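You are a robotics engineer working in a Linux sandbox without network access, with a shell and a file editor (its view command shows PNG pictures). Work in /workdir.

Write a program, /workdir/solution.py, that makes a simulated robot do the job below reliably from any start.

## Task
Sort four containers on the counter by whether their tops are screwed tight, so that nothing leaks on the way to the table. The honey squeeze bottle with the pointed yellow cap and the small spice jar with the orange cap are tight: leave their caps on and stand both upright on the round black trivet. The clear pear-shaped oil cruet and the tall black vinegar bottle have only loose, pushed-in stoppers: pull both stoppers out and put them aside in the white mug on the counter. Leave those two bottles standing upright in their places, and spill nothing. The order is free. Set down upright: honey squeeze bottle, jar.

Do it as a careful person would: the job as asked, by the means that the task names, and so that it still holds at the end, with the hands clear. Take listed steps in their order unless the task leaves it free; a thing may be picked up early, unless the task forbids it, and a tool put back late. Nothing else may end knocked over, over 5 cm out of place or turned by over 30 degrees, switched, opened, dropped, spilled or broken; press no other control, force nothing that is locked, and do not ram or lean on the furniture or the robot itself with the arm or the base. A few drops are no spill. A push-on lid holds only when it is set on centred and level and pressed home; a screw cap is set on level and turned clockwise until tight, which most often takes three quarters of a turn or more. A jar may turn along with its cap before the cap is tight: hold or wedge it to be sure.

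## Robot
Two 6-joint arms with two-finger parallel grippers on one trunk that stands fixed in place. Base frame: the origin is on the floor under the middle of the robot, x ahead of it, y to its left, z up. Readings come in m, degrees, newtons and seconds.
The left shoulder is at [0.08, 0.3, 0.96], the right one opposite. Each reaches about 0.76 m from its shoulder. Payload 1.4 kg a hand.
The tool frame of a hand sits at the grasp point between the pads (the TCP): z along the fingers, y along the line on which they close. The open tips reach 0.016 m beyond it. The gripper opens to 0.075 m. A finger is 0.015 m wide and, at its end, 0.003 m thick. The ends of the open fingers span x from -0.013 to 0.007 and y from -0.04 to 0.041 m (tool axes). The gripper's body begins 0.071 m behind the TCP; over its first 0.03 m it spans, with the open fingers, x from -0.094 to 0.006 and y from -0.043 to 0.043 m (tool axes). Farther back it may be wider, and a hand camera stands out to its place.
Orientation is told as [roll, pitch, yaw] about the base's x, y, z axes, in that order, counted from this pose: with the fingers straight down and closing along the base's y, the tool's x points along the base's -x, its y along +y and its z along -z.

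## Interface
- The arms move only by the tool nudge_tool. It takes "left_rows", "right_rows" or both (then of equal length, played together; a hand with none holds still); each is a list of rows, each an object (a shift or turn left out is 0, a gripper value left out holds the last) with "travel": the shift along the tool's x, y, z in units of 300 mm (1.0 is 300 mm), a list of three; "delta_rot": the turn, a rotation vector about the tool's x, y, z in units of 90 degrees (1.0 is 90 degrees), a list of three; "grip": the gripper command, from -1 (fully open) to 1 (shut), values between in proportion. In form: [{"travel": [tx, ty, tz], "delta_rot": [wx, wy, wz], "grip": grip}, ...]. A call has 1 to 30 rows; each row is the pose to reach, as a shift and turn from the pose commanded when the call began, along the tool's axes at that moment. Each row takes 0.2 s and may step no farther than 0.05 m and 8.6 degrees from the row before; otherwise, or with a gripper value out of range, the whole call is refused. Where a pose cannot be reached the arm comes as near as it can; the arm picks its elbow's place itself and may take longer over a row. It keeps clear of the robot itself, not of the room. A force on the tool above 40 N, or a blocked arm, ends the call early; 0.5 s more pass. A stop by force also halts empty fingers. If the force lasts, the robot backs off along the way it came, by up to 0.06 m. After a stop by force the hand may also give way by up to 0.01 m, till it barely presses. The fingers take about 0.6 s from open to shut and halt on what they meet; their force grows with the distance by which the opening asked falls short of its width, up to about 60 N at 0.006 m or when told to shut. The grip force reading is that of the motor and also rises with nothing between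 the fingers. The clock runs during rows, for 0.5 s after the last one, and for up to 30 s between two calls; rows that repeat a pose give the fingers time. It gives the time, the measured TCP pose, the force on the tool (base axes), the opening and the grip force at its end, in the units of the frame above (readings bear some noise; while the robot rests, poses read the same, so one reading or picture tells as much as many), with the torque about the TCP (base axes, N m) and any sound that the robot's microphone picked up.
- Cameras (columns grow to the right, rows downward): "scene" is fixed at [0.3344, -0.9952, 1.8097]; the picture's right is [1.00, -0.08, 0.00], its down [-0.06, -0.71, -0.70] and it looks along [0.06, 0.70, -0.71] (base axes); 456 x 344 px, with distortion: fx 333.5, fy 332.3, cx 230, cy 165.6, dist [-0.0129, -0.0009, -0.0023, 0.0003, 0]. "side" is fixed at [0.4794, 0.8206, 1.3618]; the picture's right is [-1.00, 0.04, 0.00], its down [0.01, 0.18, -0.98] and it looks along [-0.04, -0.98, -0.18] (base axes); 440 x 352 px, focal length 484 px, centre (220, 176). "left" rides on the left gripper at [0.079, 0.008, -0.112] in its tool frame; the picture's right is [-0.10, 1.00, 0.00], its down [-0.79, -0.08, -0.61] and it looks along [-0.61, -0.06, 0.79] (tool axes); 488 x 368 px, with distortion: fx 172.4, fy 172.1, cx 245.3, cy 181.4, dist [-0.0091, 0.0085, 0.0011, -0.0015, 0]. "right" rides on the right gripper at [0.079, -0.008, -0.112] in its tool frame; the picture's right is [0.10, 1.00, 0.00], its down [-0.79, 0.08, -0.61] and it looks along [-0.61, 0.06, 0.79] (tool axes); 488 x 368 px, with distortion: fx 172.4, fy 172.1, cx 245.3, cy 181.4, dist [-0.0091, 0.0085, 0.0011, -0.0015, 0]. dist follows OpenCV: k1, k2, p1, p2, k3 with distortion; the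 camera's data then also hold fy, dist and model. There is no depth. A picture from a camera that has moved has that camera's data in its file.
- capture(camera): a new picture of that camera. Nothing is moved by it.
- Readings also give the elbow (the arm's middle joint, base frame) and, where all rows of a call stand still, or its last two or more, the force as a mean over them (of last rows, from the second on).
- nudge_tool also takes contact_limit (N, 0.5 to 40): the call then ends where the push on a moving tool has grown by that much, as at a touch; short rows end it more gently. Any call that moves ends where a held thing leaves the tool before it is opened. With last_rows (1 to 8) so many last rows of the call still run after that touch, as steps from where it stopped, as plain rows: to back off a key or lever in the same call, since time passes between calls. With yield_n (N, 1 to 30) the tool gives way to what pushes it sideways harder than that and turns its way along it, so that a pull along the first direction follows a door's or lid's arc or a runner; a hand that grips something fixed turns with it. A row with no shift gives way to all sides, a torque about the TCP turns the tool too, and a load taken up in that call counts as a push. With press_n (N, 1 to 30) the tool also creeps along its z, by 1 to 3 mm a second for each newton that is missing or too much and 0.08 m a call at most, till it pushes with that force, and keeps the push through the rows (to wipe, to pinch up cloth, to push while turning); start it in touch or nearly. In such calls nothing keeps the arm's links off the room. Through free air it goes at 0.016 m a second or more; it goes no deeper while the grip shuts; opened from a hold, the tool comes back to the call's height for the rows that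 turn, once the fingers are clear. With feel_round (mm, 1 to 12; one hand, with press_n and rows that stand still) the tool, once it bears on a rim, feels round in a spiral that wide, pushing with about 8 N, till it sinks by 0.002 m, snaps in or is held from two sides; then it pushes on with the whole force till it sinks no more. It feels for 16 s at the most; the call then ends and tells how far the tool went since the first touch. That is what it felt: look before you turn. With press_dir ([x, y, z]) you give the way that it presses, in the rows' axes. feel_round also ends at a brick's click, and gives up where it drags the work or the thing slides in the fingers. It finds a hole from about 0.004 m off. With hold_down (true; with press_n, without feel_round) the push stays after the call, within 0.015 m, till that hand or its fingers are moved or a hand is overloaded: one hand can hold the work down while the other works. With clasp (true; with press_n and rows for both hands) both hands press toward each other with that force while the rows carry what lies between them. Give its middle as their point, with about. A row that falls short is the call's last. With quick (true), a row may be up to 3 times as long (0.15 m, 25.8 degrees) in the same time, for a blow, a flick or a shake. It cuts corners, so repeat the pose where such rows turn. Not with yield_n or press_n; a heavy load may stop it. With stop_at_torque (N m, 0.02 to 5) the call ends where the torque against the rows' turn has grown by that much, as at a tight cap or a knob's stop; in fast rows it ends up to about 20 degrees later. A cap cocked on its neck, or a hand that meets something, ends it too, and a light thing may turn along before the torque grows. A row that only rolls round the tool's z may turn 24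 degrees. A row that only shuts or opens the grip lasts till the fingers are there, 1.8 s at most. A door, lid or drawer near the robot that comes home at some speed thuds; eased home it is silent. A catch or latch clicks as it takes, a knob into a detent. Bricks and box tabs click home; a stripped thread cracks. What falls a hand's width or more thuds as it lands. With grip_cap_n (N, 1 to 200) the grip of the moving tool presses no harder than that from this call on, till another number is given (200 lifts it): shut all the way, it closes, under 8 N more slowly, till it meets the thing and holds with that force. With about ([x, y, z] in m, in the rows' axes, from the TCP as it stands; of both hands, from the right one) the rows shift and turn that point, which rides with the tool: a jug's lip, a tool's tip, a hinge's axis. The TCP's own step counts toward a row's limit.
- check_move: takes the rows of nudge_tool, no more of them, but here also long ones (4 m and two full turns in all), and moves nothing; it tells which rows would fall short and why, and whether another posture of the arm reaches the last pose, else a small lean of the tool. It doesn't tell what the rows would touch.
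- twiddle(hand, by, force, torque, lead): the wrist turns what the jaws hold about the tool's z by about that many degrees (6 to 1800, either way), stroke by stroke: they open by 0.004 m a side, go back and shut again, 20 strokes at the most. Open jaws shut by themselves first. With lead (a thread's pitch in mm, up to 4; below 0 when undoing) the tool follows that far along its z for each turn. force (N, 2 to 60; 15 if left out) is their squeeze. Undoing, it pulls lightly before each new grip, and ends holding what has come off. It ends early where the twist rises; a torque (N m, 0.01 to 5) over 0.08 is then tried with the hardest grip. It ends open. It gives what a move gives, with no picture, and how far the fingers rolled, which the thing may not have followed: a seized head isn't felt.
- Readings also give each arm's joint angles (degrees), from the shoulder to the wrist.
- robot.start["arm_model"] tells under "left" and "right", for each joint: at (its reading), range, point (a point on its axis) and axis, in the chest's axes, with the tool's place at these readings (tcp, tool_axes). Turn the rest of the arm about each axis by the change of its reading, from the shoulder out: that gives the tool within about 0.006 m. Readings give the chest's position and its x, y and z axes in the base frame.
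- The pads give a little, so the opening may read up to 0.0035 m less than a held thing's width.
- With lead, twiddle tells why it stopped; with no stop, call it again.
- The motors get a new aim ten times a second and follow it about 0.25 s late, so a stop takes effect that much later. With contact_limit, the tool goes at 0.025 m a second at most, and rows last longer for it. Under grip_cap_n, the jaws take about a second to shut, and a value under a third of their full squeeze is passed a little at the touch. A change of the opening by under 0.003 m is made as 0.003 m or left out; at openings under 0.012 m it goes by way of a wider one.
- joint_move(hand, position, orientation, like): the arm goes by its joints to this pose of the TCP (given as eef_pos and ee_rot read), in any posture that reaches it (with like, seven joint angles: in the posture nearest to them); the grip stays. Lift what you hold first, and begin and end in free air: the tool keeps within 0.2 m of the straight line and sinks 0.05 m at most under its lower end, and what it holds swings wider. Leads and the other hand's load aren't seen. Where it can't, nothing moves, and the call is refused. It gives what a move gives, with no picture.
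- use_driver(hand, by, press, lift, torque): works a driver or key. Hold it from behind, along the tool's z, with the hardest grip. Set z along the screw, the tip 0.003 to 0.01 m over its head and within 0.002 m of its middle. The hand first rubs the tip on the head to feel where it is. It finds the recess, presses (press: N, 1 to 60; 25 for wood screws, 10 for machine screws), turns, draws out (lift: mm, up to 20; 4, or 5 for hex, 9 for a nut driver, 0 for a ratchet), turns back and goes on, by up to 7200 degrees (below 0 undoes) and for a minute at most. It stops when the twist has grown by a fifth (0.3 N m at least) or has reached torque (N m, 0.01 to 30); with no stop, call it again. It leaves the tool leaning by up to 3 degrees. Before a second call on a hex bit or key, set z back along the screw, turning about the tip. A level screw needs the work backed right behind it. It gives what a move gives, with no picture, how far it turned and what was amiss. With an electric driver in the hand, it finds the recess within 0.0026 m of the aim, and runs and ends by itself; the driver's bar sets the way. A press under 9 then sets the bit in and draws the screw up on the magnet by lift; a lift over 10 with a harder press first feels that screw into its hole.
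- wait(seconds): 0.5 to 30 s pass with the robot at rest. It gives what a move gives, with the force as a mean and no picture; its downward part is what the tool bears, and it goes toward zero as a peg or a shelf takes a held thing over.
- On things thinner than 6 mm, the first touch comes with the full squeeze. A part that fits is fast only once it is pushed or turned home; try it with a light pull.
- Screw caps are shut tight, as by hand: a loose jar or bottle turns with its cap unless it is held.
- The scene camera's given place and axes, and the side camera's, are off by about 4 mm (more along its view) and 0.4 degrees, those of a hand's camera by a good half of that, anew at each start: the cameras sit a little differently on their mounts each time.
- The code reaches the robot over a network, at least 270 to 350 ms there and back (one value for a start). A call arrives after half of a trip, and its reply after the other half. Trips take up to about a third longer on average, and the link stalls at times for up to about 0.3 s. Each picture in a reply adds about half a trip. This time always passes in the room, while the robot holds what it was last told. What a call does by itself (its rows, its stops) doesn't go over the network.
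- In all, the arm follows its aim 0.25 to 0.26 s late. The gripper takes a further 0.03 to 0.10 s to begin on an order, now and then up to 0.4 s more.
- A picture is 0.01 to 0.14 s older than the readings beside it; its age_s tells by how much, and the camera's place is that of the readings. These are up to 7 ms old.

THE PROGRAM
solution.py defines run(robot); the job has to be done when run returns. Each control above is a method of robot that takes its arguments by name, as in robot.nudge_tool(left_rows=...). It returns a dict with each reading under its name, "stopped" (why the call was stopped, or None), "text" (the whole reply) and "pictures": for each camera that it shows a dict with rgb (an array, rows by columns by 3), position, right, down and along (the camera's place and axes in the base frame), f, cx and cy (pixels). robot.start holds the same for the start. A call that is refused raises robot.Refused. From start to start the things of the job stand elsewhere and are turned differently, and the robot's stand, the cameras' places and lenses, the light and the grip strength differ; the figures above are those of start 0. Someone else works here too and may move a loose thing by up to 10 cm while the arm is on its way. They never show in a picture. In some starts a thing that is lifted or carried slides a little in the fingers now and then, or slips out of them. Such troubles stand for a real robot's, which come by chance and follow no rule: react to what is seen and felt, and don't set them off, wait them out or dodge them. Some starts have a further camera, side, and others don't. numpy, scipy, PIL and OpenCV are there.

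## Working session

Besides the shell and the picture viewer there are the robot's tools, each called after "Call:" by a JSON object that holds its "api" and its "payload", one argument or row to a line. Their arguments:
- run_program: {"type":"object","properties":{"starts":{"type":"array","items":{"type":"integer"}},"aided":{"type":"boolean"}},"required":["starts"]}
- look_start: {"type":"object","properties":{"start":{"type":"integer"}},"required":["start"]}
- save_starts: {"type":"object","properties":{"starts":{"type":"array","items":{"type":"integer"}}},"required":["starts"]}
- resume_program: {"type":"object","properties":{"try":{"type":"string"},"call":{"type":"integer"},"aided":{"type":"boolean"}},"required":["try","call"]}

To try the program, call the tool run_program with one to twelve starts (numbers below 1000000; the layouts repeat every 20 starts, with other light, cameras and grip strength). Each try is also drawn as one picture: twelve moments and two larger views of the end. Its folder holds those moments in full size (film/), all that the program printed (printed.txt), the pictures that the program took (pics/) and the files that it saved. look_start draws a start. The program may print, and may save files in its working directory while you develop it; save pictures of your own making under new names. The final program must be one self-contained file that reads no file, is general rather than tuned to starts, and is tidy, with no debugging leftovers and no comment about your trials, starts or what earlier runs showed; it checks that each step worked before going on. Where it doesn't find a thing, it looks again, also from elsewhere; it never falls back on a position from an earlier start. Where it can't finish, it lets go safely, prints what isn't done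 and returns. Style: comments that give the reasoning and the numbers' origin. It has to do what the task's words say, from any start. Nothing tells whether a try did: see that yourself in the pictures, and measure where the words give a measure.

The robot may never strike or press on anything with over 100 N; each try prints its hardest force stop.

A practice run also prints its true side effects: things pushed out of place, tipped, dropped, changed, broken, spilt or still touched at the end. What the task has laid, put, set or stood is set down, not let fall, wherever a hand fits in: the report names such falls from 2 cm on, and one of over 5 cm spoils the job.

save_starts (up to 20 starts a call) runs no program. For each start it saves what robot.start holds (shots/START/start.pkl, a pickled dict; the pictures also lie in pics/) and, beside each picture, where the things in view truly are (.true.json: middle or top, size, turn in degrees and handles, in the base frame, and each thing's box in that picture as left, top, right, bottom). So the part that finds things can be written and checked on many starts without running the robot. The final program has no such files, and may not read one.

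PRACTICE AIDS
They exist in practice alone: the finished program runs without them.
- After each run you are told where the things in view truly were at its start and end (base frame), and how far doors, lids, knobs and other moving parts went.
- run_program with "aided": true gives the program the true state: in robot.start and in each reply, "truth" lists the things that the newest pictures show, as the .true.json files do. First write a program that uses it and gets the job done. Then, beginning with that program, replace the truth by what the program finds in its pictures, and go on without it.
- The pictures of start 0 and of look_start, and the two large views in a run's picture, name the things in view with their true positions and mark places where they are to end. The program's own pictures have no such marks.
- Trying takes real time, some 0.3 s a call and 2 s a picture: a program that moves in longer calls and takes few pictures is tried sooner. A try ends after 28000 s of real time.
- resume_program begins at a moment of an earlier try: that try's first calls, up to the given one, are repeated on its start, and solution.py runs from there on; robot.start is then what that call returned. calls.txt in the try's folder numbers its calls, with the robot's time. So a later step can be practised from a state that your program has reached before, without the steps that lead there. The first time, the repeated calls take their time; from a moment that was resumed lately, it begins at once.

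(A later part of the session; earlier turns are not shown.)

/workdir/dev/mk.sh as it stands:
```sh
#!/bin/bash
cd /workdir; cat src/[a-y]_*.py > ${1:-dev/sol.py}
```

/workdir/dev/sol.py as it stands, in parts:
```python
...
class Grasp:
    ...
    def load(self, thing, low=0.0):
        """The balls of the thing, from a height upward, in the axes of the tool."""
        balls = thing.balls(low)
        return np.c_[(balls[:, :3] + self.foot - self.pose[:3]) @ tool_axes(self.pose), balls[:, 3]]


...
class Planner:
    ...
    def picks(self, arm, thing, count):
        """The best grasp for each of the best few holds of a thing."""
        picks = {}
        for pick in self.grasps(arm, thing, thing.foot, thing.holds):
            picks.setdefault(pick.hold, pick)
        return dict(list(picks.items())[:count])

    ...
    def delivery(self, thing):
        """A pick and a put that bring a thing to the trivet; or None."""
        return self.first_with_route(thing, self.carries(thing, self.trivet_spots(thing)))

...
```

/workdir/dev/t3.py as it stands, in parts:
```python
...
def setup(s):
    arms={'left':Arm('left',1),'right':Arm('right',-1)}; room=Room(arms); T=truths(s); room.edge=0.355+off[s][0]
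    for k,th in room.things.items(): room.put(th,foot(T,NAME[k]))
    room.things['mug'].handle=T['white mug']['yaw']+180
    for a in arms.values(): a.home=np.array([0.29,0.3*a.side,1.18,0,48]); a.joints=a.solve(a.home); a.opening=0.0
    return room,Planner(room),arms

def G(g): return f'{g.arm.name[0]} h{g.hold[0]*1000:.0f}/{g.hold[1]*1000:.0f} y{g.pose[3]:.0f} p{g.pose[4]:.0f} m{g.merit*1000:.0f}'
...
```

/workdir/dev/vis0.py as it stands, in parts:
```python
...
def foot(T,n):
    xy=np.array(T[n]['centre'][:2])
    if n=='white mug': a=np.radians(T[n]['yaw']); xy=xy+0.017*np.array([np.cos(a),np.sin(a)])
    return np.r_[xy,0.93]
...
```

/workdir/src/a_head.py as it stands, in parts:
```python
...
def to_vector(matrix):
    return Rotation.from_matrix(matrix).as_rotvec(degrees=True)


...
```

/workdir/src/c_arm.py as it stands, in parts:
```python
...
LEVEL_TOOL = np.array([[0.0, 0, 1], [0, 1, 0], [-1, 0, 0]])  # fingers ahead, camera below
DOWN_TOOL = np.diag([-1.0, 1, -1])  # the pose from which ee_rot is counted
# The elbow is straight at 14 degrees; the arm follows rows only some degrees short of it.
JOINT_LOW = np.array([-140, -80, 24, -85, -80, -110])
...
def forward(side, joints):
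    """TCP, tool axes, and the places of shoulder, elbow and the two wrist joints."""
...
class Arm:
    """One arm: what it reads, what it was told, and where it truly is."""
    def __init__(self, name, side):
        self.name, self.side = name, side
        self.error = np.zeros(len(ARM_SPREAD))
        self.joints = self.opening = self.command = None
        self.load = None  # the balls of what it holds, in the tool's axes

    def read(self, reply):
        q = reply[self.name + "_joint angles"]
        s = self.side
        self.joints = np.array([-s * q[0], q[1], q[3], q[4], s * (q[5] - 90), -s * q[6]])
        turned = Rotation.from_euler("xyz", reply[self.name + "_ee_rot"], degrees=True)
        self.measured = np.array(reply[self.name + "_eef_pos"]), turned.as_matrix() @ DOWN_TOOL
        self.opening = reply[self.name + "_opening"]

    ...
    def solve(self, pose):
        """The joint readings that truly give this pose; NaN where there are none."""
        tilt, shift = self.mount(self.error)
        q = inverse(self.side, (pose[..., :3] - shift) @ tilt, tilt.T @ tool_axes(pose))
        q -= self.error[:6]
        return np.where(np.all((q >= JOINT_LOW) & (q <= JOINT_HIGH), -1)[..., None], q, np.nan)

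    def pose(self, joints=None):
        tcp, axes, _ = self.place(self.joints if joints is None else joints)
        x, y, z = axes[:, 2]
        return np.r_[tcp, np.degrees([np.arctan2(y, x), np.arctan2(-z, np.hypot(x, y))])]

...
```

```bash
cd /workdir; cat src/f_plan.py; cat dev/t1.py dev/t2.py dev/t3.py
```

```text
# -------------------------------------------------------------------------- planning

OPEN = 0.075
AROUND_STOPPER = 0.06
LIFT = 0.013  # enough for the arm's play; what slips from so low stays upright
AMPLE = 0.025  # more clearance than this gains nothing: the places are good to about 5 mm
TIGHT = 0.005
POSE_SCALE = np.array([1, 1, 1, 0.004, 0.004])  # a degree counts as much as 4 mm
# Ways to come at a thing: from how far back and how far up. From 0.08 m back the open
# fingertips are still 3 cm short of it, and the camera sees it between them.
APPROACHES = ((0.08, 0.0), (0.08, 0.04), (0.05, 0.07))
HARDEST_PULL = 32  # push fits hold up to about 25 N; the arm's friction takes some more


class Trouble(Exception):
    """A step did not go as planned; the message tells what was seen or felt."""


@dataclass
class Grasp:
    arm: Arm
    foot: np.ndarray  # of the thing
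    hold: tuple
    pose: np.ndarray
    before: np.ndarray  # the pose from which the hand comes in a straight line
    merit: float  # the clearance, less something for an awkward posture

    def load(self, thing, low=0.0):
        """The balls of the thing, from a height upward, in the axes of the tool."""
        balls = thing.balls(low)
        return np.c_[(balls[:, :3] + self.foot - self.pose[:3]) @ tool_axes(self.pose), balls[:, 3]]


def shifted(pose, shift):
    return pose + shift @ np.eye(3, 5)


def between(first, last, count):
    share = np.linspace(0, 1, count)[:, None]
    return first[..., None, :] * (1 - share) + last[..., None, :] * share


def box_distance(*gaps):
    """Distance to a block that is open to all other sides, from the gaps to its faces."""
    gaps = np.array(gaps)
    return np.sqrt((np.maximum(gaps, 0) ** 2).sum(0)) + np.minimum(gaps.max(0), 0)


def arm_distance(balls, others):
    """From each ball to the nearest of the others."""
    gaps, nearest = cKDTree(others[:, :3]).query(balls[..., :3], 3, distance_upper_bound=0.14)
    return (gaps - np.r_[others[:, 3], 0][nearest]).min(-1) - balls[..., 3]


class Planner:
    """Chooses grasps and ways that keep clear of everything known."""

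    def __init__(self, room):
        self.room = room
        self.random = np.random.default_rng(0)

    def other(self, arm):
        return next(a for a in self.room.arms.values() if a is not arm)

    def clearance(self, arm, joints, opening, load=None, without=(), target=None, alone=False):
        """The least gap between an arm and its surroundings, for each posture.

        The target is a thing that the fingers are meant to come close to. Things in
        `without` are taken as gone, and so is the other arm if alone is set.
        """
        room = self.room
        reachable = ~np.isnan(joints).any(-1)
        least = np.full(reachable.shape, -1.0)
        if not reachable.any():
            return least
        balls = np.concatenate(arm.balls(joints[reachable], opening, load), -2)
        x, _, z, radius = np.moveaxis(balls, -1, 0)
        # Heights are known better than places, so flat tops may be passed more closely.
        gap = 2 * box_distance(room.edge - x, z - COUNTER) - radius
        # From the worktop's edge, the dishes begin at 0.28 m, the appliances behind them at
        # 0.34 m, and the microwave's shelf, 0.38 m above the worktop, at 0.24 m.
        back = max([room.edge + 0.28] + [t.foot[0] + t.radius + 0.02 for t in room.standing()])
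        gap = np.minimum(gap, box_distance(back - x, z - COUNTER - 0.06))
        gap = np.minimum(gap, back + 0.06 - x)
        gap = np.minimum(gap, box_distance(room.edge + 0.24 - x, COUNTER + 0.38 - z))
        for thing in room.standing(but=without):
            distance = thing.distance(balls[..., :3] - thing.foot)
            if thing.height < 0.03:
                distance = 2 * distance - radius
            gap = np.minimum(gap, distance + 0.012 * (thing is target))
        gap -= radius
        if not alone:
            other = self.other(arm)
            others = np.vstack(other.balls(other.joints, other.opening, other.load))
            gap = np.minimum(gap, arm_distance(balls, others))
        least[reachable] = gap.min(-1)
        return least

    @staticmethod
    def awkwardness(joints):
        """A price, in metres of clearance, for a nearly straight elbow and a twisted wrist."""
        return MM * (0.4 * np.maximum(45 - joints[..., 2], 0) + 0.03 * abs(joints[..., 4])
                     + 0.3 * np.maximum(joints[..., 3] - 75, 0))

    def grasps(self, arm, thing, foot, holds, opening=OPEN, approaches=APPROACHES):
        """The ways in which an arm can take a thing that stands at foot, the best first.

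        Holds are rows of (height, depth, pitch, price). Without approaches the hand
        is taken to hold the thing already.
        """
        bearing = np.degrees(np.arctan2(foot[1] - 0.3 * arm.side, foot[0] - 0.06))
        which, yaw = grid(np.arange(len(holds)), bearing + span(-60, 60, 7.5)).T
        holds = np.array(holds)[which.astype(int)]
        height, depth, pitch, price = holds.T
        ahead = turn(2, yaw)[..., 0]
        poses = np.c_[foot + depth[:, None] * ahead + height[:, None] * UP, yaw, pitch]
        scene = {"target": thing} if approaches else {"without": [thing]}
        with self.room.supposing(thing, foot):
            joints = arm.solve(poses)
            gap = self.clearance(arm, joints, opening, alone=True, **scene)
            price = price + self.awkwardness(joints)
            order = np.argsort(price - np.minimum(gap, AMPLE))
            order = order[gap[order] > TIGHT][:120]
            back, up = np.array(approaches or [(0, 0)]).T[..., None, None]
            before = shifted(poses[order], up * UP - back * ahead[order])
            way = arm.solve(between(poses[order], before, 5)[..., 1:, :])
            gaps = self.clearance(arm, way, opening, alone=True, **scene).min(-1)
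        merits = np.minimum(np.minimum(gaps, gap[order]), AMPLE) - price[order] - 0.03 * up[..., 0]
        merits[gaps < TIGHT] = -1
        found = [Grasp(arm, foot, tuple(holds[i]), poses[i], before[best, n], merits[best, n])
                 for n, (i, best) in enumerate(zip(order, merits.argmax(0))) if merits[best, n] > -1]
        return sorted(found, key=lambda grasp: -grasp.merit)

    def picks(self, arm, thing, count):
        """The best grasp for each of the best few holds of a thing."""
        picks = {}
        for pick in self.grasps(arm, thing, thing.foot, thing.holds):
            picks.setdefault(pick.hold, pick)
        return dict(list(picks.items())[:count])

    def free_spots(self, thing, near):
        """Places on the bare front of the worktop, the nearest first."""
        room = self.room
        spots = grid(room.edge + span(0.055, 0.23, 0.025), span(-0.35, 0.35, 0.025), [COUNTER])
        # Only between the things is the worktop known to be bare: the stove lies beside it.
        sides = [t.foot[1] for t in room.standing()]
        spots = spots[(spots[:, 1] > min(sides)) & (spots[:, 1] < max(sides))]
        for other in room.standing(but=[thing]):
            spots = spots[other.distance(spots - other.foot + min(0.06, other.height) * UP)
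                          > thing.radius + 0.025]
        return spots[np.argsort(norm(spots - near))]

    def carries(self, thing, spots):
        """Pairs of a grasp and a way to set the thing down with it, the best first.

        Spots are pairs of a foot and a price. A hand keeps its pitch from one to the
        other, so the thing stays upright; it may turn, as the things are round.
        """
        pairs = []
        for arm in self.room.arms.values():
            picks = self.picks(arm, thing, 8)
            for foot, price in spots if picks else ():
                puts = self.grasps(arm, thing, foot, list(picks), 2 * thing.radius + 0.02)
                for put in {put.hold: put for put in reversed(puts)}.values():
                    merits = picks[put.hold].merit, put.merit
                    pairs.append((min(merits) + 0.3 * max(merits) - price, picks[put.hold], put))
        return [pair[1:] for pair in sorted(pairs, key=lambda pair: -pair[0])]

    def carry_route(self, thing, pick, put):
        """The way of a lifted thing, just clear of the worktop and of where it is put."""
        height = max(pick.foot[2], put.foot[2]) + LIFT
        start, goal = (shifted(g.pose, (height - g.foot[2]) * UP) for g in (pick, put))
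        return self.route(pick.arm, start, goal, thing.width(pick.hold[0]), pick.load(thing),
                          upright=True, without=[thing])

    def first_with_route(self, thing, plans):
        """The first of some plans whose carry has a way; a low way is worth looking on for."""
        fallback = None
        for plan in plans[:2] + plans[2::4][:5]:
            if plan[0] is plan[1]:
                return plan
            way = self.carry_route(thing, *plan[:2])
            if way is not None and np.ptp(way[:, 2]) < 0.012:
                return plan
            fallback = fallback or (plan if way is not None else None)
        return fallback

    def delivery(self, thing):
        """A pick and a put that bring a thing to the trivet; or None."""
        return self.first_with_route(thing, self.carries(thing, self.trivet_spots(thing)))

    def relay(self, thing):
        """A pick and a put that bring a thing to where it can be delivered from; or None."""
        trivet = self.room.things["trivet"]
        spots = self.free_spots(thing, 0.7 * thing.foot + 0.3 * trivet.foot)
        for spot in spots[::3][:8]:
            plan = self.first_with_route(thing, self.carries(thing, [(spot, 0)]))
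            with self.room.supposing(thing, spot):
                onward = plan and self.delivery(thing)
            if onward and onward[0].merit > 0.008:
                return plan
        return None

    def trivet_spots(self, thing):
        """35 mm from the middle, two things stand well apart and well inside the rim.

        The first goes to the far side, where it isn't in the way of the second.
        """
        trivet = self.room.things["trivet"]
        outward = trivet.foot - [0.06, -0.3, 0]
        spots = []
        for angle in span(-150, 180, 30):
            offset = turn(2, angle) @ np.r_[outward[:2], 0] * 0.035 / norm(outward[:2])
            foot = trivet.foot + offset + trivet.height * UP
            gap = min(norm(other.foot[:2] - foot[:2]) - other.radius - thing.radius
                      for other in self.room.standing(but=[thing, trivet]))
            if gap > 0.012:
                spots.append((foot, 0.004 * abs(angle) / 180 + max(0.03 - gap, 0)))
        return spots

    def pulls(self, holder, bottle, spot):
        """Grasps of the other hand at a bottle's stopper, with room to spring up."""
        puller, collar = self.other(holder), bottle.stopper[0].profile
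        # The pads' middles lie 3 mm above the TCP. At this height an arm reaches farthest
        # with its fingers pointing a little up, but then its camera sees less of the bottle.
        holds = grid([collar[:, 1].mean() - 0.003], [0.005], span(-16, 16, 8), [0])
        holds[:, 3] = 0.0003 * np.maximum(-holds[:, 2], 0)
        grasps = self.grasps(puller, bottle, spot, holds, AROUND_STOPPER, APPROACHES[:2])
        if not grasps:
            return []
        # When the stopper gives, the soft arm jumps to where it was told to be.
        joints = puller.solve(np.array([grasp.pose for grasp in grasps]))
        jump = between(joints, puller.braced(joints, HARDEST_PULL), 8)
        load = grasps[0].load(bottle, collar[0, 1])
        gaps = self.clearance(puller, jump, 0.027, load, [bottle], alone=True).min(1)
        fit = (gaps > 0.010) & (jump[:, -1, 2] > 18) & (jump[:, -1, 3] > JOINT_LOW[3])
        return [grasp for grasp, good in zip(grasps, fit) if good]

    def team(self, holds, pulls):
        """Of these grasps of the two hands, the pair that goes together best."""
        best = None
        if holds and pulls:
            puller = pulls[0].arm
            ways = puller.solve(np.array([between(p.pose, p.before, 3) for p in pulls]))
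            balls = np.concatenate(puller.balls(ways, AROUND_STOPPER), -2)
            for hold in holds:
                others = np.vstack(hold.arm.balls(hold.arm.solve(hold.pose), 0.05))
                for pull, gap in zip(pulls, arm_distance(balls, others).min((1, 2))):
                    # Hands at less than a right angle hide the stopper from the camera.
                    apart = abs(pull.pose[3] - hold.pose[3])
                    merit = min(gap, pull.merit, hold.merit) - 0.0001 * max(90 - apart, 0)
                    if gap > 0.010 and (best is None or merit > best[0]):
                        best = merit, hold, pull
        return best

    def uncorking(self, bottle):
        """A plan of (pick, hold, pull) for a bottle's stopper; or None.

        Where only one arm reaches a bottle, it brings the bottle to a spot that both
        reach: pick is its grasp at the bottle's place, hold the same grasp at the spot.
        """
        plans = []
        holders = [arm for arm in self.room.arms.values() if len(self.releases(self.other(arm)))]
        for holder in holders:
            grasps = self.grasps(holder, bottle, bottle.foot, bottle.holds)
            here = self.team(grasps[:40], self.pulls(holder, bottle, bottle.foot))
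            if here:
                plans.append((here[0], here[1], here[1], here[2]))
        for holder in holders:
            picks = self.picks(holder, bottle, 4)
            for spot in self.free_spots(bottle, bottle.foot) if picks else ():
                price = 0.008 + 0.04 * norm(spot - bottle.foot)
                better = [plan for plan in plans if plan[0] > AMPLE - 0.005 - price]
                if len(better) > 8 or any(plan[1] is plan[2] for plan in better):
                    break
                pulls = self.pulls(holder, bottle, spot)
                holds = pulls and self.grasps(holder, bottle, spot, list(picks), 0.05, ())
                there = self.team(holds[:20], pulls)
                if there:
                    pick = picks[there[1].hold]
                    plans.append((min(there[0], pick.merit) - price, pick, there[1], there[2]))
        plans.sort(key=lambda plan: -plan[0])
        return self.first_with_route(bottle, [plan[1:] for plan in plans])

    def releases(self, arm, alone=True):
        """Poses that hold a stopper in the mug's mouth, which is too narrow for the hand."""
        mug = self.room.things["mug"]
        bearing = np.degrees(np.arctan2(mug.foot[1] - 0.3 * arm.side, mug.foot[0] - 0.06))
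        height, pitch, yaw = grid(span(0.005, 0.025, 0.005), span(5, 45, 10),
                                  bearing + span(-60, 60, 15)).T
        # In a steep hand the spout leans forward, so the collar stays short of the middle.
        short = 0.008 * np.sin(np.radians(pitch))[:, None] * turn(2, yaw)[..., 0]
        poses = np.c_[mug.foot + (mug.height + height[:, None]) * UP - short, yaw, pitch]
        joints = arm.solve(between(poses, shifted(poses, 0.04 * UP), 3))
        gap = self.clearance(arm, joints, 0.036, target=mug, alone=alone).min(1)
        merit = np.minimum(gap, AMPLE) - 1.1 * height - self.awkwardness(joints[:, 0])
        order = np.argsort(-merit)
        return poses[order[gap[order] > 0.015]]

    def route(self, arm, start, goal, opening, load=None, upright=False, **scene):
        """Poses from start to goal with straight, free ways between them; or None.

        The cheapest way is sought through a cloud of poses, and then straightened. With
        upright the pitch is kept and height is dear, so what slips hasn't far to fall.
        """
        ends = np.array([start, goal])
        end_gaps = self.clearance(arm, arm.solve(ends), opening, load, **scene) - 0.002

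        def toll(poses):  # the price of a metre of way
            gap = self.clearance(arm, arm.solve(poses), opening, load, **scene)
            price = 1 + (np.maximum(AMPLE - gap, 0) / 0.007) ** 2
            if load is not None:
                price += np.maximum(self.room.edge + 0.03 - poses[:, 0], 0) / 0.01
                price += upright * np.maximum(poses[:, 2] - ends[:, 2].max(), 0) / 0.01
            # Near an end that is tight itself, it is enough that the gap widens.
            away = norm((poses[:, None] - ends) * POSE_SCALE)
            return np.where(gap > np.minimum(0.008, (end_gaps + 0.1 * away).min(1)), price, np.inf)

        def fare(a, b):
            length = norm((a - b) * POSE_SCALE)
            return 0.03 + length * toll(between(a, b, int(length / 0.012) + 3)).mean()

        if end_gaps.min() < -0.5:
            return None
        if fare(start, goal) < 0.04 + 1.3 * norm((start - goal) * POSE_SCALE):
            return ends
        low = ends.min(0) - [0.17, 0.10, 0.2 if upright else 0, 30, 0]
        high = ends.max(0) + [0.07, 0.10, 0.14, 30, 0 if upright else 10]
        cloud = self.random.uniform(low, high, (4000, 5))
        near_ends = np.repeat(ends, 300, 0) + (cloud[:600] - cloud[600:1200]) * 0.25
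        steps = grid([0, 0.03, 0.06, 0.10], [0, 0.03, 0.06, 0.10])[1:]
        backed_off = [shifted(end, up * UP - back * turn(2, end[3])[:, 0])
                      for end in ends for back, up in steps]
        nodes = np.vstack([ends, backed_off, near_ends, cloud])
        nodes[2:, 2] = np.maximum(nodes[2:, 2], ends[:, 2].min())
        tolls = toll(nodes)
        nodes, tolls = nodes[tolls < np.inf], tolls[tolls < np.inf]
        scaled = nodes * POSE_SCALE
        lengths, near = cKDTree(scaled).query(scaled, min(21, len(nodes)))
        a, b = np.repeat(np.arange(len(nodes)), near.shape[1]), near.ravel()
        graph = csr_matrix((lengths.ravel() * (tolls[a] + tolls[b]) / 2 + 0.003, (a, b)))
        graph = graph.maximum(graph.T)
        fares = {}
        for _ in range(150):
            total, came_from = dijkstra(graph, indices=0, return_predecessors=True)
            if np.isinf(total[1]):
                break
            way = [1]
            while way[0]:
                way.insert(0, came_from[way[0]])
            for a, b in zip(way, way[1:]):
                if (a, b) not in fares:
                    fares[a, b] = fare(nodes[a], nodes[b])
                    if np.isinf(fares[a, b]):
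                        graph[a, b] = graph[b, a] = np.inf
            if all(fares[leg] < np.inf for leg in zip(way, way[1:])):
                best = [(0, [start])]
                for node in nodes[way[1:]]:
                    best.append(min(((cost + fare(poses[-1], node), poses + [node])
                                     for cost, poses in best), key=lambda way: way[0]))
                return np.array(best[-1][1])
        return None


import sys,time,pickle; sys.path.insert(0,'dev')
import sol; from sol import *
from vis0 import truths,foot
from PIL import Image
np.set_printoptions(precision=3,suppress=True,linewidth=170)
NAME=dict(mug='white mug',jar='turmeric jar',honey='honey bottle',vinegar='balsamic vinegar bottle',trivet='trivet',cruet='olive oil cruet')
def views(f):
    arms={'left':Arm('left',1),'right':Arm('right',-1)}; V=[]
    for r in pickle.load(open(f,'rb')):
        if 'time' in r:
            for a in arms.values(): a.read(r)
        for c,p in r.get('pictures',{}).items(): V.append(View(c,p,arms))
    return arms,V
if __name__=='__main__':
    arms,V=views('runs/008_start0/log.pkl'); arms,V2=views('runs/011_start3/log.pkl'); out=[]
    for v in [V[i] for i in (1,5,7,8)]+[V2[i] for i in (0,3,7,13,16)]:
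        v.hide_arms(); im=(255*(v.rgb/255.)**.6).astype(np.uint8); m=(v.arm_depth<5).astype(np.uint8)
        im[cv2.dilate(m,np.ones((3,3)))!=m]=(0,255,0); z=np.zeros((368,488,3),np.uint8); z[:im.shape[0],:im.shape[1]]=im[::-1,::-1] if v.arm else im; out.append(z)
    Image.fromarray(np.vstack([np.hstack(out[i:i+3]) for i in (0,3,6)])).save('dev/z.png')
from t1 import *
def survey(f,pick,s,maps=None):
    arms,V=views(f); V=[V[i] for i in pick]; room=Room(arms); T=truths(s); t0=time.time()
    for v in V: room.add(v)
    room.calibrate()
    for v in V: room.aim(v); v.worktop=room.worktop.get(v.camera)
    use=V[2:]
    xs,ys=span(0.36,0.86,0.004),span(-0.75,0.55,0.004); line=''
    for i,(k,th) in enumerate(room.things.items()):
        feet,m,sg=room.search(th,use,xs,ys,2 if i<3 else 1); b=m.argmax(); far=norm(feet-feet[b])>0.06
        room.put(th,feet[b]); line+=f' {k} {m[b]:.2f}/{m[far].max():.2f} e{norm(feet[b]-foot(T,NAME[k]))*1000:.0f}'
        if maps is not None: maps.append(m.reshape(len(xs),-1))
        if i==2: room.sight(use,room.standing(),0.018)
    room.sight(V,room.standing(),0.008)
    print(s,line,round(time.time()-t0,1),'s')
    print('    err',*[np.round((th.foot-foot(T,NAME[k]))[:2]*1000,1) for k,th in room.things.items()],len(room.sightings))
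    return room,V
if __name__=='__main__':
    res=pickle.load(open('dev/cal.pkl','rb'))
    for s in (3,11,13,17,2,5):
        room,V=survey(f'runs/011_start{s}/log.pkl',[1,2,4,5,10,11,16,17],s)
        arms,W=views(f'runs/011_start{s}/log.pkl')
        for i,r in zip([1,2]+list(range(4,18)),[r for r in res if r['s']==s]):
            v=W[i]
            if i in (6,7,12,13):
                v.arm=room.arms[v.camera]; e,a=room.camera_poses([v]); print('      ',v.camera,np.round((e[0]-r['c']-r['d'])*1000,1),np.round(to_vector(a[0]@r['R'].T),1),end='')
        print()
from t1 import *
off=pickle.load(open('dev/off.pkl','rb')); off[5]=np.array([0,0.2,0])
def setup(s):
    arms={'left':Arm('left',1),'right':Arm('right',-1)}; room=Room(arms); T=truths(s); room.edge=0.355+off[s][0]
    for k,th in room.things.items(): room.put(th,foot(T,NAME[k]))
    room.things['mug'].handle=T['white mug']['yaw']+180
    for a in arms.values(): a.home=np.array([0.29,0.3*a.side,1.18,0,48]); a.joints=a.solve(a.home); a.opening=0.0
    return room,Planner(room),arms

def G(g): return f'{g.arm.name[0]} h{g.hold[0]*1000:.0f}/{g.hold[1]*1000:.0f} y{g.pose[3]:.0f} p{g.pose[4]:.0f} m{g.merit*1000:.0f}'
def L(r): return 'NONE' if r is None else f'{len(r)}/{np.ptp(r[:,2])*1000:.0f}'
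if __name__=='__main__':
  for s in [int(x) for x in sys.argv[1:]] or range(20):
    room,pl,arms=setup(s); line=f'{s}'; t0=time.time()
    for k in ('vinegar','cruet'):
        th=room.things[k]; C=pl.uncorking(th)
        if not C: line+=f' | {k} NO'; continue
        a,b,c=C; r2=pl.carry_route(th,a,b)
        line+=f' | {k[:3]} {G(a)} > {norm(a.foot-b.foot)*100:.0f}cm y{b.pose[3]:.0f} + y{c.pose[3]:.0f} p{c.pose[4]:.0f} m{c.merit*1000:.0f} {L(r2)}'; th.stopper=[]
    print(line,round(time.time()-t0,1)); line='  '; t0=time.time()
    for k in ('honey','jar'):
        th=room.things[k]; C=pl.delivery(th)
        if not C:
            C=pl.relay(th)
            if not C: line+=f' | {k} NO'; continue
            a,b=C; line+=f' | relay {G(a)} {L(pl.carry_route(th,a,b))}'; room.put(th,b.foot); C=pl.delivery(th)
        a,b=C; line+=f' | {k} {G(a)} > m{b.merit*1000:.0f} {L(pl.carry_route(th,a,b))}'; room.put(th,b.foot)
    print(line,round(time.time()-t0,1))
```

```bash
cd /workdir; dev/mk.sh; (python dev/t3.py 0 1 2 3 4 5 6 7 8 9 > /tmp/a.txt &  python dev/t3.py 10 11 12 13 14 15 16 17 18 19 > /tmp/b.txt; wait); cat /tmp/a.txt /tmp/b.txt; cat dev/lib0.py; cat solution.py | tail -60
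```

```text
0 | vin l h140/6 y-51 p0 m24 > 0cm y-51 + y44 p16 m24 2/0 | cru l h115/6 y-43 p0 m24 > 0cm y-43 + y69 p0 m24 2/0 0.8
   | honey r h86/6 y50 p30 m20 > m19 2/0 | jar r h58/6 y65 p46 m14 > m20 3/0 2.5
1 | vin r h140/6 y30 p0 m23 > 0cm y30 + y-55 p16 m23 2/0 | cru l h115/6 y13 p0 m25 > 45cm y-23 + y67 p16 m24 6/0 4.6
   | honey r h70/6 y21 p22 m24 > m21 2/0 | jar l h90/6 y-20 p10 m11 > m10 5/0 2.5
2 | vin l h140/6 y-3 p0 m24 > 15cm y-70 + y38 p-8 m23 5/0 | cru l h115/6 y13 p0 m25 > 22cm y-39 + y64 p0 m22 2/0 2.3
   | honey l h126/6 y22 p5 m12 > m17 2/0 | jar l h97/6 y43 p5 m-2 > m14 3/0 1.7
3 | vin r h140/6 y37 p0 m24 > 0cm y37 + y-59 p16 m24 2/0 | cru l h115/6 y-3 p0 m25 > 13cm y-29 + y74 p8 m24 2/0 5.1
   | honey r h70/6 y11 p22 m22 > m21 2/0 | jar r h58/6 y-21 p46 m22 > m20 3/0 2.5
4 | vin l h140/6 y-41 p0 m24 > 0cm y-41 + y56 p16 m24 2/0 | cru l h115/6 y-28 p0 m25 > 0cm y-28 + y67 p16 m24 2/0 1.4
   | honey r h70/6 y8 p22 m24 > m21 2/0 | jar r h97/6 y53 p22 m18 > m16 2/0 1.2
5 | vin l h140/6 y-20 p0 m24 > 0cm y-20 + y73 p8 m24 2/0 | cru l h115/6 y-2 p0 m25 > 10cm y-66 + y42 p-8 m23 2/0 2.7
   | honey r h86/6 y21 p30 m16 > m19 2/0 | jar r h58/6 y21 p30 m22 > m20 5/0 3.1
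6 | vin r h140/6 y51 p0 m23 > 0cm y51 + y-43 p16 m25 2/0 | cru l h115/6 y-61 p0 m23 > 0cm y-61 + y29 p16 m24 2/0 1.4
   | honey r h70/6 y26 p22 m22 > m21 2/0 | jar r h97/6 y67 p10 m17 > m16 2/0 1.1
7 | vin r h140/6 y44 p0 m24 > 0cm y44 + y-45 p16 m24 2/0 | cru r h115/6 y58 p0 m25 > 0cm y58 + y-35 p16 m24 2/0 1.3
   | honey r h86/6 y-12 p30 m18 > m19 5/0 | jar r h97/6 y58 p10 m18 > m16 4/0 4.1
8 | vin r h140/6 y61 p0 m23 > 0cm y61 + y-31 p8 m24 2/0 | cru l h115/6 y-7 p0 m25 > 12cm y-48 + y61 p0 m24 2/0 2.5
   | honey r h126/6 y34 p22 m15 > m17 2/0 | jar r h58/6 y12 p30 m25 > m20 2/0 1.2
9 | vin l h140/6 y-8 p0 m24 > 13cm y-31 + y69 p0 m24 2/0 | cru l h115/6 y4 p0 m25 > 19cm y-28 + y78 p-8 m21 3/0 5.5
   | honey r h126/6 y41 p5 m16 > m17 2/0 | jar l h97/6 y19 p5 m1 > m12 3/0 2.3
10 | vin l h140/6 y-38 p0 m24 > 0cm y-38 + y52 p16 m24 2/0 | cru r h115/6 y58 p0 m24 > 0cm y58 + y-37 p16 m24 2/0 1.6
   | honey r h86/6 y56 p22 m19 > m19 2/0 | jar r h97/6 y38 p22 m18 > m16 3/0 2.4
11 | vin r h140/6 y38 p0 m22 > 0cm y38 + y-51 p0 m22 2/0 | cru l h115/6 y6 p0 m25 > 21cm y-39 + y64 p0 m24 2/0 2.0
   | honey r h126/6 y28 p0 m16 > m17 2/0 | relay r h97/6 y35 p5 m-5 3/0 | jar r h58/6 y30 p22 m17 > m20 3/0 3.8
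12 | vin r h140/6 y35 p0 m24 > 0cm y35 + y-55 p16 m24 2/0 | cru l h115/6 y-5 p0 m25 > 15cm y-33 + y68 p8 m24 2/0 2.7
   | honey r h126/6 y64 p15 m15 > m17 2/0 | jar r h90/6 y-18 p46 m16 > m16 2/0 1.0
13 | vin l h140/6 y-0 p0 m17 > 23cm y-36 + y58 p8 m24 7/68 | cru l h115/6 y9 p0 m25 > 27cm y-24 + y64 p16 m24 6/12 12.3
   | honey r h70/6 y35 p22 m24 > m21 2/0 | relay l h97/6 y45 p22 m8 2/0 | jar r h58/6 y33 p22 m19 > m20 3/0 3.7
14 | vin l h140/6 y-29 p0 m24 > 0cm y-29 + y71 p0 m24 2/0 | cru l h115/6 y6 p0 m25 > 18cm y-26 + y83 p0 m24 2/0 2.6
   | honey r h86/6 y0 p22 m22 > m19 2/0 | jar r h90/6 y36 p30 m18 > m16 3/0 2.5
15 | vin l h140/6 y-25 p0 m17 > 0cm y-25 + y52 p0 m21 2/0 | cru l h115/6 y-69 p0 m23 > 0cm y-69 + y38 p-8 m21 2/0 1.0
   | honey r h70/6 y16 p22 m24 > m21 2/0 | jar r h58/6 y1 p22 m18 > m20 2/0 1.2
16 | vin r h140/6 y39 p0 m24 > 0cm y39 + y-56 p16 m24 2/0 | cru l h115/6 y1 p0 m25 > 27cm y-76 + y46 p0 m24 2/0 2.9
   | honey r h126/6 y43 p30 m14 > m17 2/0 | jar r h58/6 y2 p38 m22 > m20 4/0 2.8
17 | vin r h140/6 y49 p0 m24 > 0cm y49 + y-45 p16 m24 2/0 | cru l h115/6 y-2 p0 m25 > 24cm y-34 + y65 p8 m24 5/0 5.1
   | honey r h126/-1 y-12 p0 m-1 > m11 6/0 | relay l h97/-7 y-14 p5 m-6 2/0 | jar r h90/6 y-4 p10 m17 > m13 5/0 8.0
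18 | vin r h140/6 y29 p0 m20 > 0cm y29 + y-55 p8 m23 2/0 | cru l h115/6 y8 p0 m25 > 14cm y-29 + y73 p-16 m15 2/0 2.5
   | honey r h70/6 y35 p22 m24 > m21 2/0 | jar NO 1.5
19 | vin l h140/6 y-38 p0 m24 > 0cm y-38 + y57 p8 m24 2/0 | cru r h115/-1 y42 p0 m14 > 0cm y42 + y-55 p8 m23 2/0 1.1
   | honey r h86/6 y10 p30 m21 > m19 2/0 | jar r h58/6 y58 p46 m24 > m20 2/0 1.1
import time, pickle
import numpy as np
from scipy.spatial.transform import Rotation as Rot
np.set_printoptions(precision=4,suppress=True,linewidth=170)
DOWN=np.diag([-1.,1.,-1.])
def rx(a): c,s=np.cos(a),np.sin(a); return np.array([[1,0,0],[0,c,-s],[0,s,c]])
def ry(a): c,s=np.cos(a),np.sin(a); return np.array([[c,0,s],[0,1,0],[-s,0,c]])
def rz(a): c,s=np.cos(a),np.sin(a); return np.array([[c,-s,0],[s,c,0],[0,0,1]])
AHEAD=np.array([[0,0,1.],[0,1,0],[-1,0,0]])
def ori(yaw,pitch,roll=0):
    return rz(np.radians(yaw))@ry(np.radians(pitch))@rx(np.radians(roll))@AHEAD
def read_R(e): return Rot.from_euler('xyz',e,degrees=True).as_matrix()@DOWN
def to_rpy(R): return Rot.from_matrix(R@DOWN.T).as_euler('xyz',degrees=True)
SIDE={'left':1,'right':-1}
def neutral(h,q):
    s=SIDE[h]; q=np.radians(q)
    return np.array([-s*q[0],q[1],q[3],q[4],s*(q[5]-np.pi/2),-s*q[6]])
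def fk(h,n):
    p=np.array([0.06,0.3*SIDE[h],0.96]); R=rz(n[0]); p=p+R@[0.02,0,0]; pts=[p]
    R=R@ry(n[1]); p=p+R@[0,0,0.264]; pts.append(p)
    R=R@ry(n[2]-np.pi/2); p=p+R@[0.245,0,0.06]; pts.append(p)
    R=R@ry(n[3]); p=p+R@[0.074,0,0]; pts.append(p)
    R=R@rz(n[4])@rx(n[5]); p=p+R@[0.1664,0,-0.044]
    return p,R@AHEAD,pts
LO=np.radians([-148,-88,2,-88,-88,-118]);HI=np.radians([148,118,175,88,88,118])
def ik(h,p,R):
    w=p-R@[0.044,0,0.1664]-[0.06,0.3*SIDE[h],0.96]
    a=np.arctan2(w[1],w[0]); M=rz(-a)@R@AHEAD.T
    z=M[:,0]; w5=np.arcsin(np.clip(z[1],-1,1)); ps=np.arctan2(-z[2],z[0])
    N=rz(-w5)@ry(-ps)@M; roll=np.arctan2(N[2,1],N[1,1])
    r=np.hypot(w[0],w[1])-0.02-0.074*np.cos(ps); zz=w[2]+0.074*np.sin(ps)
    L1=0.264;L2=np.hypot(.245,.06);d=np.hypot(r,zz)
    c=(d*d-L1*L1-L2*L2)/(2*L1*L2)
    if abs(c)>1: return None
    b=np.arccos(c); q2=np.arctan2(r,zz)-np.arctan2(L2*np.sin(b),L1+L2*np.cos(b)); q3=b+np.arctan2(.06,.245)
    q4=ps-(q2+q3-np.pi/2)
    n=np.array([a,q2,q3,q4,w5,roll])
    return n if np.all(n>=LO) and np.all(n<=HI) else None
class Bot:
    def __init__(s,robot):
        s.r=robot; s.last=robot.start; s.log=[robot.start]
        s.cmd={h:s.pose(h) for h in SIDE}; s.grip={h:-1 for h in SIDE}
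    def pose(s,h): return np.array(s.last[h+'_eef_pos']),read_R(s.last[h+'_ee_rot'])
    def rows(s,h,poses,grip=None):
        p0,R0=s.cmd[h]; out=[]
        for p,R in poses:
            r={'travel':(R0.T@(p-p0)/0.3).tolist(),'delta_rot':(Rot.from_matrix(R0.T@R).as_rotvec()/(np.pi/2)).tolist()}
            if grip is not None: r['grip']=grip
            out.append(r)
        return out
    def line(s,a,b,step=0.03,ang=7):
        p0,R0=a;p1,R1=b; rv=Rot.from_matrix(R0.T@R1).as_rotvec()
        n=int(max(1,np.ceil(np.linalg.norm(p1-p0)/step),np.ceil(np.degrees(np.linalg.norm(rv))/ang)))
        return [(p0+(p1-p0)*k/n,R0@Rot.from_rotvec(rv*k/n).as_matrix()) for k in range(1,n+1)]
    def play(s,h,poses,grip=None,**kw):
        for i in range(0,len(poses),30):
            c=poses[i:i+30]; t=time.time()
            s.last=s.r.nudge_tool(**{h+'_rows':s.rows(h,c,grip)},**kw); s.log.append(s.last)
            s.cmd[h]=c[-1]
            p,R=s.pose(h)
            print(f"{h} t={s.last['time']:.1f} real={time.time()-t:.1f} cmd={c[-1][0]} err={(p-c[-1][0])*1000} rot={np.degrees(Rot.from_matrix(R@c[-1][1].T).as_rotvec())} F={s.last[h+'_contact_force']} open={s.last[h+'_opening']} gf={s.last[h+'_grip_force']} stop={s.last['stopped']}")
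            ex=[l for l in s.last['text'].split('\n') if not l.startswith(('left_','right_','chest','time','left joints','right joints'))]
            if ex: print('   !!',ex)
            if s.last['stopped']: print(s.last['text'].split('\n')[0]); return s.last
        return s.last
    def move(s,h,p,R=None,grip=None,step=0.03,hold=0,**kw):
        R=s.cmd[h][1] if R is None else R
        L=s.line(s.cmd[h],(np.array(p,float),R),step)
        return s.play(h,L+[L[-1]]*hold,grip,**kw)
    def cap(s,c):
        r=s.r.capture(camera=c); s.log.append(r); return r
    def save(s): pickle.dump(s.log,open('log.pkl','wb'))
def truth(rep,name):
    for t in rep.get('truth',[]):
        if t['name']==name and 'centre' in t: return t
def jline(h,a,b,step=0.03,ang=7):
    na=ik(h,*a); nb=ik(h,*b)
    assert na is not None and nb is not None,(na,nb)
    for n in range(1,200):
        P=[fk(h,na+(nb-na)*k/n)[:2] for k in range(n+1)]
        if all(np.linalg.norm(P[k][0]-P[k+1][0])<step and np.degrees(Rot.from_matrix(P[k][1].T@P[k+1][1]).magnitude())<ang for k in range(n)): return P[1:]
def jmove(b,h,p,R,grip=None,**kw):
    r=b.play(h,jline(h,b.cmd[h],(np.array(p,float),R)),grip,**kw)
    for l in r['text'].split('\n'):
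        pass
    return r
def show(r,*names):
    for n in names:
        t=truth(r,n)
        if t: print('   T',n,t['centre'],'tilt',t['tilt'],t['foot_top_z'],t.get('box'))
def jac(h,n):
    p0,R0,_=fk(h,n); J=np.zeros((6,6))
    for i in range(6):
        m=n.copy(); m[i]+=1e-5; p,R,_=fk(h,m)
        J[:3,i]=(p-p0)/1e-5; J[3:,i]=Rot.from_matrix(R@R0.T).as_rotvec()/1e-5
    return J
KP=np.array([80,80,80,10,10,10.])
def loaded(h,p,R,F):
    n=ik(h,p,R); return fk(h,n+jac(h,n)[:3].T@np.array(F,float)/KP)[:2]
def both(b,tl,tr,n=2,**kw):
    rows={}
    for h,t in (('left',tl),('right',tr)):
        p0,R0=b.cmd[h]; rv=Rot.from_matrix(R0.T@t[1]).as_rotvec()
        rows[h+'_rows']=b.rows(h,[(p0+(t[0]-p0)*k/n,R0@Rot.from_rotvec(rv*k/n).as_matrix()) for k in range(1,n+1)]); b.cmd[h]=t
    r=b.last=b.r.nudge_tool(**rows,**kw); b.log.append(r)
    for h in SIDE: print('  ',h,r[h+'_eef_pos'],r[h+'_ee_rot'],'F',r[h+'_contact_force'],r[h+'_opening'],'dq',np.round(np.degrees(ik(h,*b.cmd[h])-neutral(h,r[h+'_joint angles'])),1) if ik(h,*b.cmd[h]) is not None else None)
    ex=[l for l in r['text'].split('\n') if not l.startswith(('left_','right_','chest','time','left joints','right joints'))]
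    if ex: print('   !!',ex)
    return r
            ex=[l for l in s.last['text'].split('\n') if not l.startswith(('left_','right_','chest','time','left joints','right joints'))]
            if ex: print('   !!',ex)
            if s.last['stopped']: print(s.last['text'].split('\n')[0]); return s.last
        return s.last
    def move(s,h,p,R=None,grip=None,step=0.03,hold=0,**kw):
        R=s.cmd[h][1] if R is None else R
        L=s.line(s.cmd[h],(np.array(p,float),R),step)
        return s.play(h,L+[L[-1]]*hold,grip,**kw)
    def cap(s,c):
        r=s.r.capture(camera=c); s.log.append(r); return r
    def save(s): pickle.dump(s.log,open('log.pkl','wb'))
def truth(rep,name):
    for t in rep.get('truth',[]):
        if t['name']==name and 'centre' in t: return t
def jline(h,a,b,step=0.03,ang=7):
    na=ik(h,*a); nb=ik(h,*b)
    assert na is not None and nb is not None,(na,nb)
    for n in range(1,200):
        P=[fk(h,na+(nb-na)*k/n)[:2] for k in range(n+1)]
        if all(np.linalg.norm(P[k][0]-P[k+1][0])<step and np.degrees(Rot.from_matrix(P[k][1].T@P[k+1][1]).magnitude())<ang for k in range(n)): return P[1:]
def jmove(b,h,p,R,grip=None,**kw):
    r=b.play(h,jline(h,b.cmd[h],(np.array(p,float),R)),grip,**kw)
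    for l in r['text'].split('\n'):
        pass
    return r
def show(r,*names):
    for n in names:
        t=truth(r,n)
        if t: print('   T',n,t['centre'],'tilt',t['tilt'],t['foot_top_z'],t.get('box'))
def jac(h,n):
    p0,R0,_=fk(h,n); J=np.zeros((6,6))
    for i in range(6):
        m=n.copy(); m[i]+=1e-5; p,R,_=fk(h,m)
        J[:3,i]=(p-p0)/1e-5; J[3:,i]=Rot.from_matrix(R@R0.T).as_rotvec()/1e-5
    return J
KP=np.array([80,80,80,10,10,10.])
def loaded(h,p,R,F):
    n=ik(h,p,R); return fk(h,n+jac(h,n)[:3].T@np.array(F,float)/KP)[:2]
def both(b,tl,tr,n=2,**kw):
    rows={}
    for h,t in (('left',tl),('right',tr)):
        p0,R0=b.cmd[h]; rv=Rot.from_matrix(R0.T@t[1]).as_rotvec()
        rows[h+'_rows']=b.rows(h,[(p0+(t[0]-p0)*k/n,R0@Rot.from_rotvec(rv*k/n).as_matrix()) for k in range(1,n+1)]); b.cmd[h]=t
    r=b.last=b.r.nudge_tool(**rows,**kw); b.log.append(r)
    for h in SIDE: print('  ',h,r[h+'_eef_pos'],r[h+'_ee_rot'],'F',r[h+'_contact_force'],r[h+'_opening'],'dq',np.round(np.degrees(ik(h,*b.cmd[h])-neutral(h,r[h+'_joint angles'])),1) if ik(h,*b.cmd[h]) is not None else None)
    ex=[l for l in r['text'].split('\n') if not l.startswith(('left_','right_','chest','time','left joints','right joints'))]
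    if ex: print('   !!',ex)
    return r
def jpath(h,na,nb,step=0.04,ang=7.5):
    for n in range(1,200):
        P=[fk(h,na+(nb-na)*k/n)[:2] for k in range(n+1)]
        if all(np.linalg.norm(P[k][0]-P[k+1][0])<step and np.degrees(Rot.from_matrix(P[k][1].T@P[k+1][1]).magnitude())<ang for k in range(n)): return P[1:]
def run(robot):
    import builtins; pr=builtins.print; builtins.print=lambda *a,**k:None
    b=Bot(robot)
    for h,s in SIDE.items():
        n=neutral(h,b.last[h+'_joint angles'])
        for q,grip in (([0,-35,85,80,0,0],1),([-s*35,-25,80,80,0,0],1),([-s*50,-25,118,20,s*45,0],1),([-s*20,-32,80,70,-s*20,s*50],-1),([s*10,-35,100,75,0,0],-1),([0,-35,85,80,0,0],1)):
            q=np.radians(q); b.play(h,jpath(h,n,q),grip); n=q; b.cap(h)
    b.cap('scene'); b.cap('side'); b.save(); builtins.print=pr
```

View /workdir/start0/pics/000_scene.png

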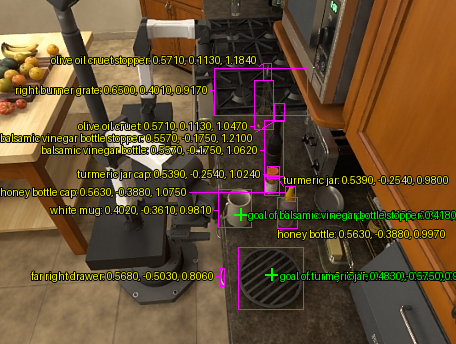

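```bash
cd /workdir; cat > dev/t4.py <<'E'
from t3 import *
import matplotlib
E
python -c "import matplotlib" ; cat > dev/t4.py <<'E'
from t3 import *
for s in (18,17,11,2,9):
    room,pl,arms=setup(s)
    print(s,'edge',room.edge,{k:np.round(t.foot[:2],3).tolist() for k,t in room.things.items()},room.things['mug'].handle)
    for k in('vinegar','cruet'): room.things[k].stopper=[]
    th=room.things['honey']; a,b=pl.delivery(th); room.put(th,b.foot)
    th=room.things['jar']
    for a in arms.values():
        print('  ',[G(g) for g in pl.picks(a,th,8).values()])
E
python dev/t4.py
```

```text
18 edge 0.45500000000000007 {'mug': [0.517, 0.065], 'jar': [0.616, 0.131], 'honey': [0.649, 0.009], 'vinegar': [0.586, 0.205], 'trivet': [0.561, -0.291], 'cruet': [0.575, 0.374]} 222.0
   []
   ['r h97/6 y60 p15 m-7']
17 edge 0.505 {'mug': [0.621, -0.125], 'jar': [0.757, 0.02], 'honey': [0.738, -0.075], 'vinegar': [0.583, 0.16], 'trivet': [0.664, -0.3], 'cruet': [0.636, 0.28]} 161.0
   ['l h97/-1 y-14 p5 m-5', 'l h97/-7 y-14 p5 m-6']
   []
11 edge 0.505 {'mug': [0.554, -0.116], 'jar': [0.749, -0.043], 'honey': [0.762, -0.136], 'vinegar': [0.666, 0.063], 'trivet': [0.651, -0.329], 'cruet': [0.623, 0.355]} 41.0
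   []
   ['r h97/6 y35 p5 m-5', 'r h97/-1 y-2 p5 m-6', 'r h97/-7 y43 p5 m-8']
2 edge 0.45500000000000007 {'mug': [0.519, 0.127], 'jar': [0.694, 0.193], 'honey': [0.709, 0.114], 'vinegar': [0.663, 0.265], 'trivet': [0.617, -0.051], 'cruet': [0.605, 0.422]} 41.0
   ['l h97/6 y43 p5 m-2', 'l h90/6 y43 p10 m-3', 'l h97/6 y43 p10 m-5', 'l h90/-1 y43 p10 m-5', 'l h97/-1 y43 p5 m-6', 'l h90/-7 y43 p10 m-7', 'l h97/-1 y43 p10 m-7', 'l h97/-7 y43 p5 m-7']
   []
9 edge 0.45500000000000007 {'mug': [0.562, 0.096], 'jar': [0.716, 0.085], 'honey': [0.696, 0.013], 'vinegar': [0.627, 0.224], 'trivet': [0.536, -0.215], 'cruet': [0.631, 0.342]} 205.0
   ['l h97/6 y19 p5 m1', 'l h97/6 y-33 p15 m-1', 'l h90/6 y-33 p15 m-2', 'l h90/6 y-33 p22 m-2', 'l h97/6 y-26 p10 m-3', 'l h90/6 y19 p10 m-3', 'l h97/-1 y-33 p22 m-4', 'l h90/-1 y-33 p22 m-5']
   []Traceback (most recent call last):
  File "<string>", line 1, in <module>
    import matplotlib
ModuleNotFoundError: No module named 'matplotlib'
```

```bash
cd /workdir; df -h . | tail -1; ls runs; python - <<'E'
import pickle,glob,re
seen=set()
for f in sorted(glob.glob('runs/*/log.pkl')):
    for r in pickle.load(open(f,'rb')):
        for l in r.get('text','').split('\n'):
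            if l.startswith(('left_','right_','chest','time')): continue
            k=re.sub(r'[-\d.]+','#',l)[:80]
            if k not in seen: seen.add(k); print(f[5:16],repr(r.get('stopped')),'|',l[:420])
r=pickle.load(open('runs/009_start0/log.pkl','rb'))
print([list(x.keys()) for x in r[:2]])
for x in r:
    if 'truth' in x:
        for t in x['truth']:
            if 'stopper' in t['name'] or 'vinegar' in t['name']: print(t)
        break
E
```

```text
/dev/vda        252G  1.8G   80G   3% /
003_start0
004_start0
005_start0
006_start0
007_start0
008_start0
009_start0
010_start0
011_start11
011_start13
011_start17
011_start2
011_start3
011_start5
003_start0/ None | left joints allow a turn about the tool's z of: [130.0, -130.0]
003_start0/ None | right hand out of reach, approached as far as the arm can: row 2 (row 2: joint 4 at its end (1 is at the shoulder); short by 0.019 m and 3.0 degrees)
003_start0/ None | right joints allow a turn about the tool's z of: [140.0, -70.0]
003_start0/ None | taken
005_start0/ None | left hand out of reach, approached as far as the arm can: row 1 (row 1: the arm can't take that pose from this posture; short by 0.004 m and 0.0 degrees)
008_start0/ 'stopped in row 2 (right hand): the held thing left the tool; the commanded pose is now the measured one' | heard: pop
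008_start0/ 'stopped in row 2 (right hand): the held thing left the tool; the commanded pose is now the measured one' | stopped in row 2 (right hand): the held thing left the tool; the commanded pose is now the measured one
[['stopped', 'text', 'time', 'left_eef_pos', 'left_ee_rot', 'left_contact_force', 'left_mean force', 'left_moment', 'left_opening', 'left_grip_force', 'left_joint angles', 'left_elbow', 'right_eef_pos', 'right_ee_rot', 'right_contact_force', 'right_mean force', 'right_moment', 'right_opening', 'right_grip_force', 'right_joint angles', 'right_elbow', "left joints allow a turn about the tool's z of", 'chest position', 'chest axes', 'truth', 'pictures', 'arm_model'], ['stopped', 'text', 'time', 'left_eef_pos', 'left_ee_rot', 'left_contact_force', 'left_moment', 'left_opening', 'left_grip_force', 'left_joint angles', 'left_elbow', 'right_eef_pos', 'right_ee_rot', 'right_contact_force', 'right_moment', 'right_opening', 'right_grip_force', 'right_joint angles', 'right_elbow', "right joints allow a turn about the tool's z of", 'chest position', 'chest axes', 'truth', 'pictures']]
{'name': 'olive oil cruet stopper', 'centre': [0.571, 0.113, 1.184], 'size': [0.026, 0.026, 0.061], 'yaw': -157.0, 'tilt': 0, 'foot_top_z': [1.154, 1.215]}
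{'name': 'balsamic vinegar bottle', 'centre': [0.557, -0.175, 1.063], 'size': [0.051, 0.051, 0.265], 'yaw': -144.0, 'tilt': 0, 'foot_top_z': [0.93, 1.195]}
{'name': 'balsamic vinegar bottle stopper', 'centre': [0.556, -0.176, 1.21], 'size': [0.028, 0.028, 0.055], 'yaw': -144.0, 'tilt': 0, 'foot_top_z': [1.182, 1.237]}
```

```bash
cd /workdir; python - <<'E'
import re
p='src/c_arm.py'; s=open(p).read()
s=s.replace('''        self.joints = self.opening = self.command = None
        self.load = None  # the balls of what it holds, in the tool's axes
''','''        self.joints = self.opening = None
        self.told = None  # the joints of the commanded pose
        self.holds = None  # the thing in its fingers, or the bottle whose stopper is
        self.grasp = None  # how it took that
        self.load = None  # the balls of what it holds, in the tool's axes
        self.weight = 0.0  # the upward force that it adds for its load
''')
s=s.replace('''        turned = Rotation.from_euler("xyz", reply[self.name + "_ee_rot"], degrees=True)
        self.measured = np.array(reply[self.name + "_eef_pos"]), turned.as_matrix() @ DOWN_TOOL
''','')
s=s.replace('''DOWN_TOOL = np.diag([-1.0, 1, -1])  # the pose from which ee_rot is counted
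''','')
open(p,'w').write(s)
E
dev/mk.sh; python - <<'E'
import sys; sys.path.insert(0,'dev')
from t1 import *
DOWN=np.diag([-1.0,1,-1]); E=[]
for s in (3,11,13):
  for r in pickle.load(open(f'runs/011_start{s}/log.pkl','rb')):
    if 'time' in r:
        for n,sd in (('left',1),('right',-1)):
            a=Arm(n,sd); a.read(r); t,ax,_=forward(sd,a.joints)
            R=Rotation.from_euler('xyz',r[n+'_ee_rot'],degrees=True).as_matrix()@DOWN
            E.append(np.r_[(t-r[n+'_eef_pos'])*1000,to_vector(ax@R.T)])
E=np.array(E); print(E.mean(0),abs(E).max(0))
a=Arm('left',1); print(a.pose(np.array([0,-35,85,80,0,0.])),a.solve(np.array([0.29,.3,1.18,0,48])),a.solve(np.array([0.31,.09,1.15,0,40])))
E
```

```text
[ 0.044  0.001 -0.034  0.008  0.015 -0.   ] [0.605 0.614 0.563 0.099 0.108 0.135]
[ 0.234  0.3    1.191  0.    40.   ] [  0.    -20.764  78.592  80.172   0.      0.   ] [-54.316  -4.54   77.739  71.995  38.478 -41.83 ]
```

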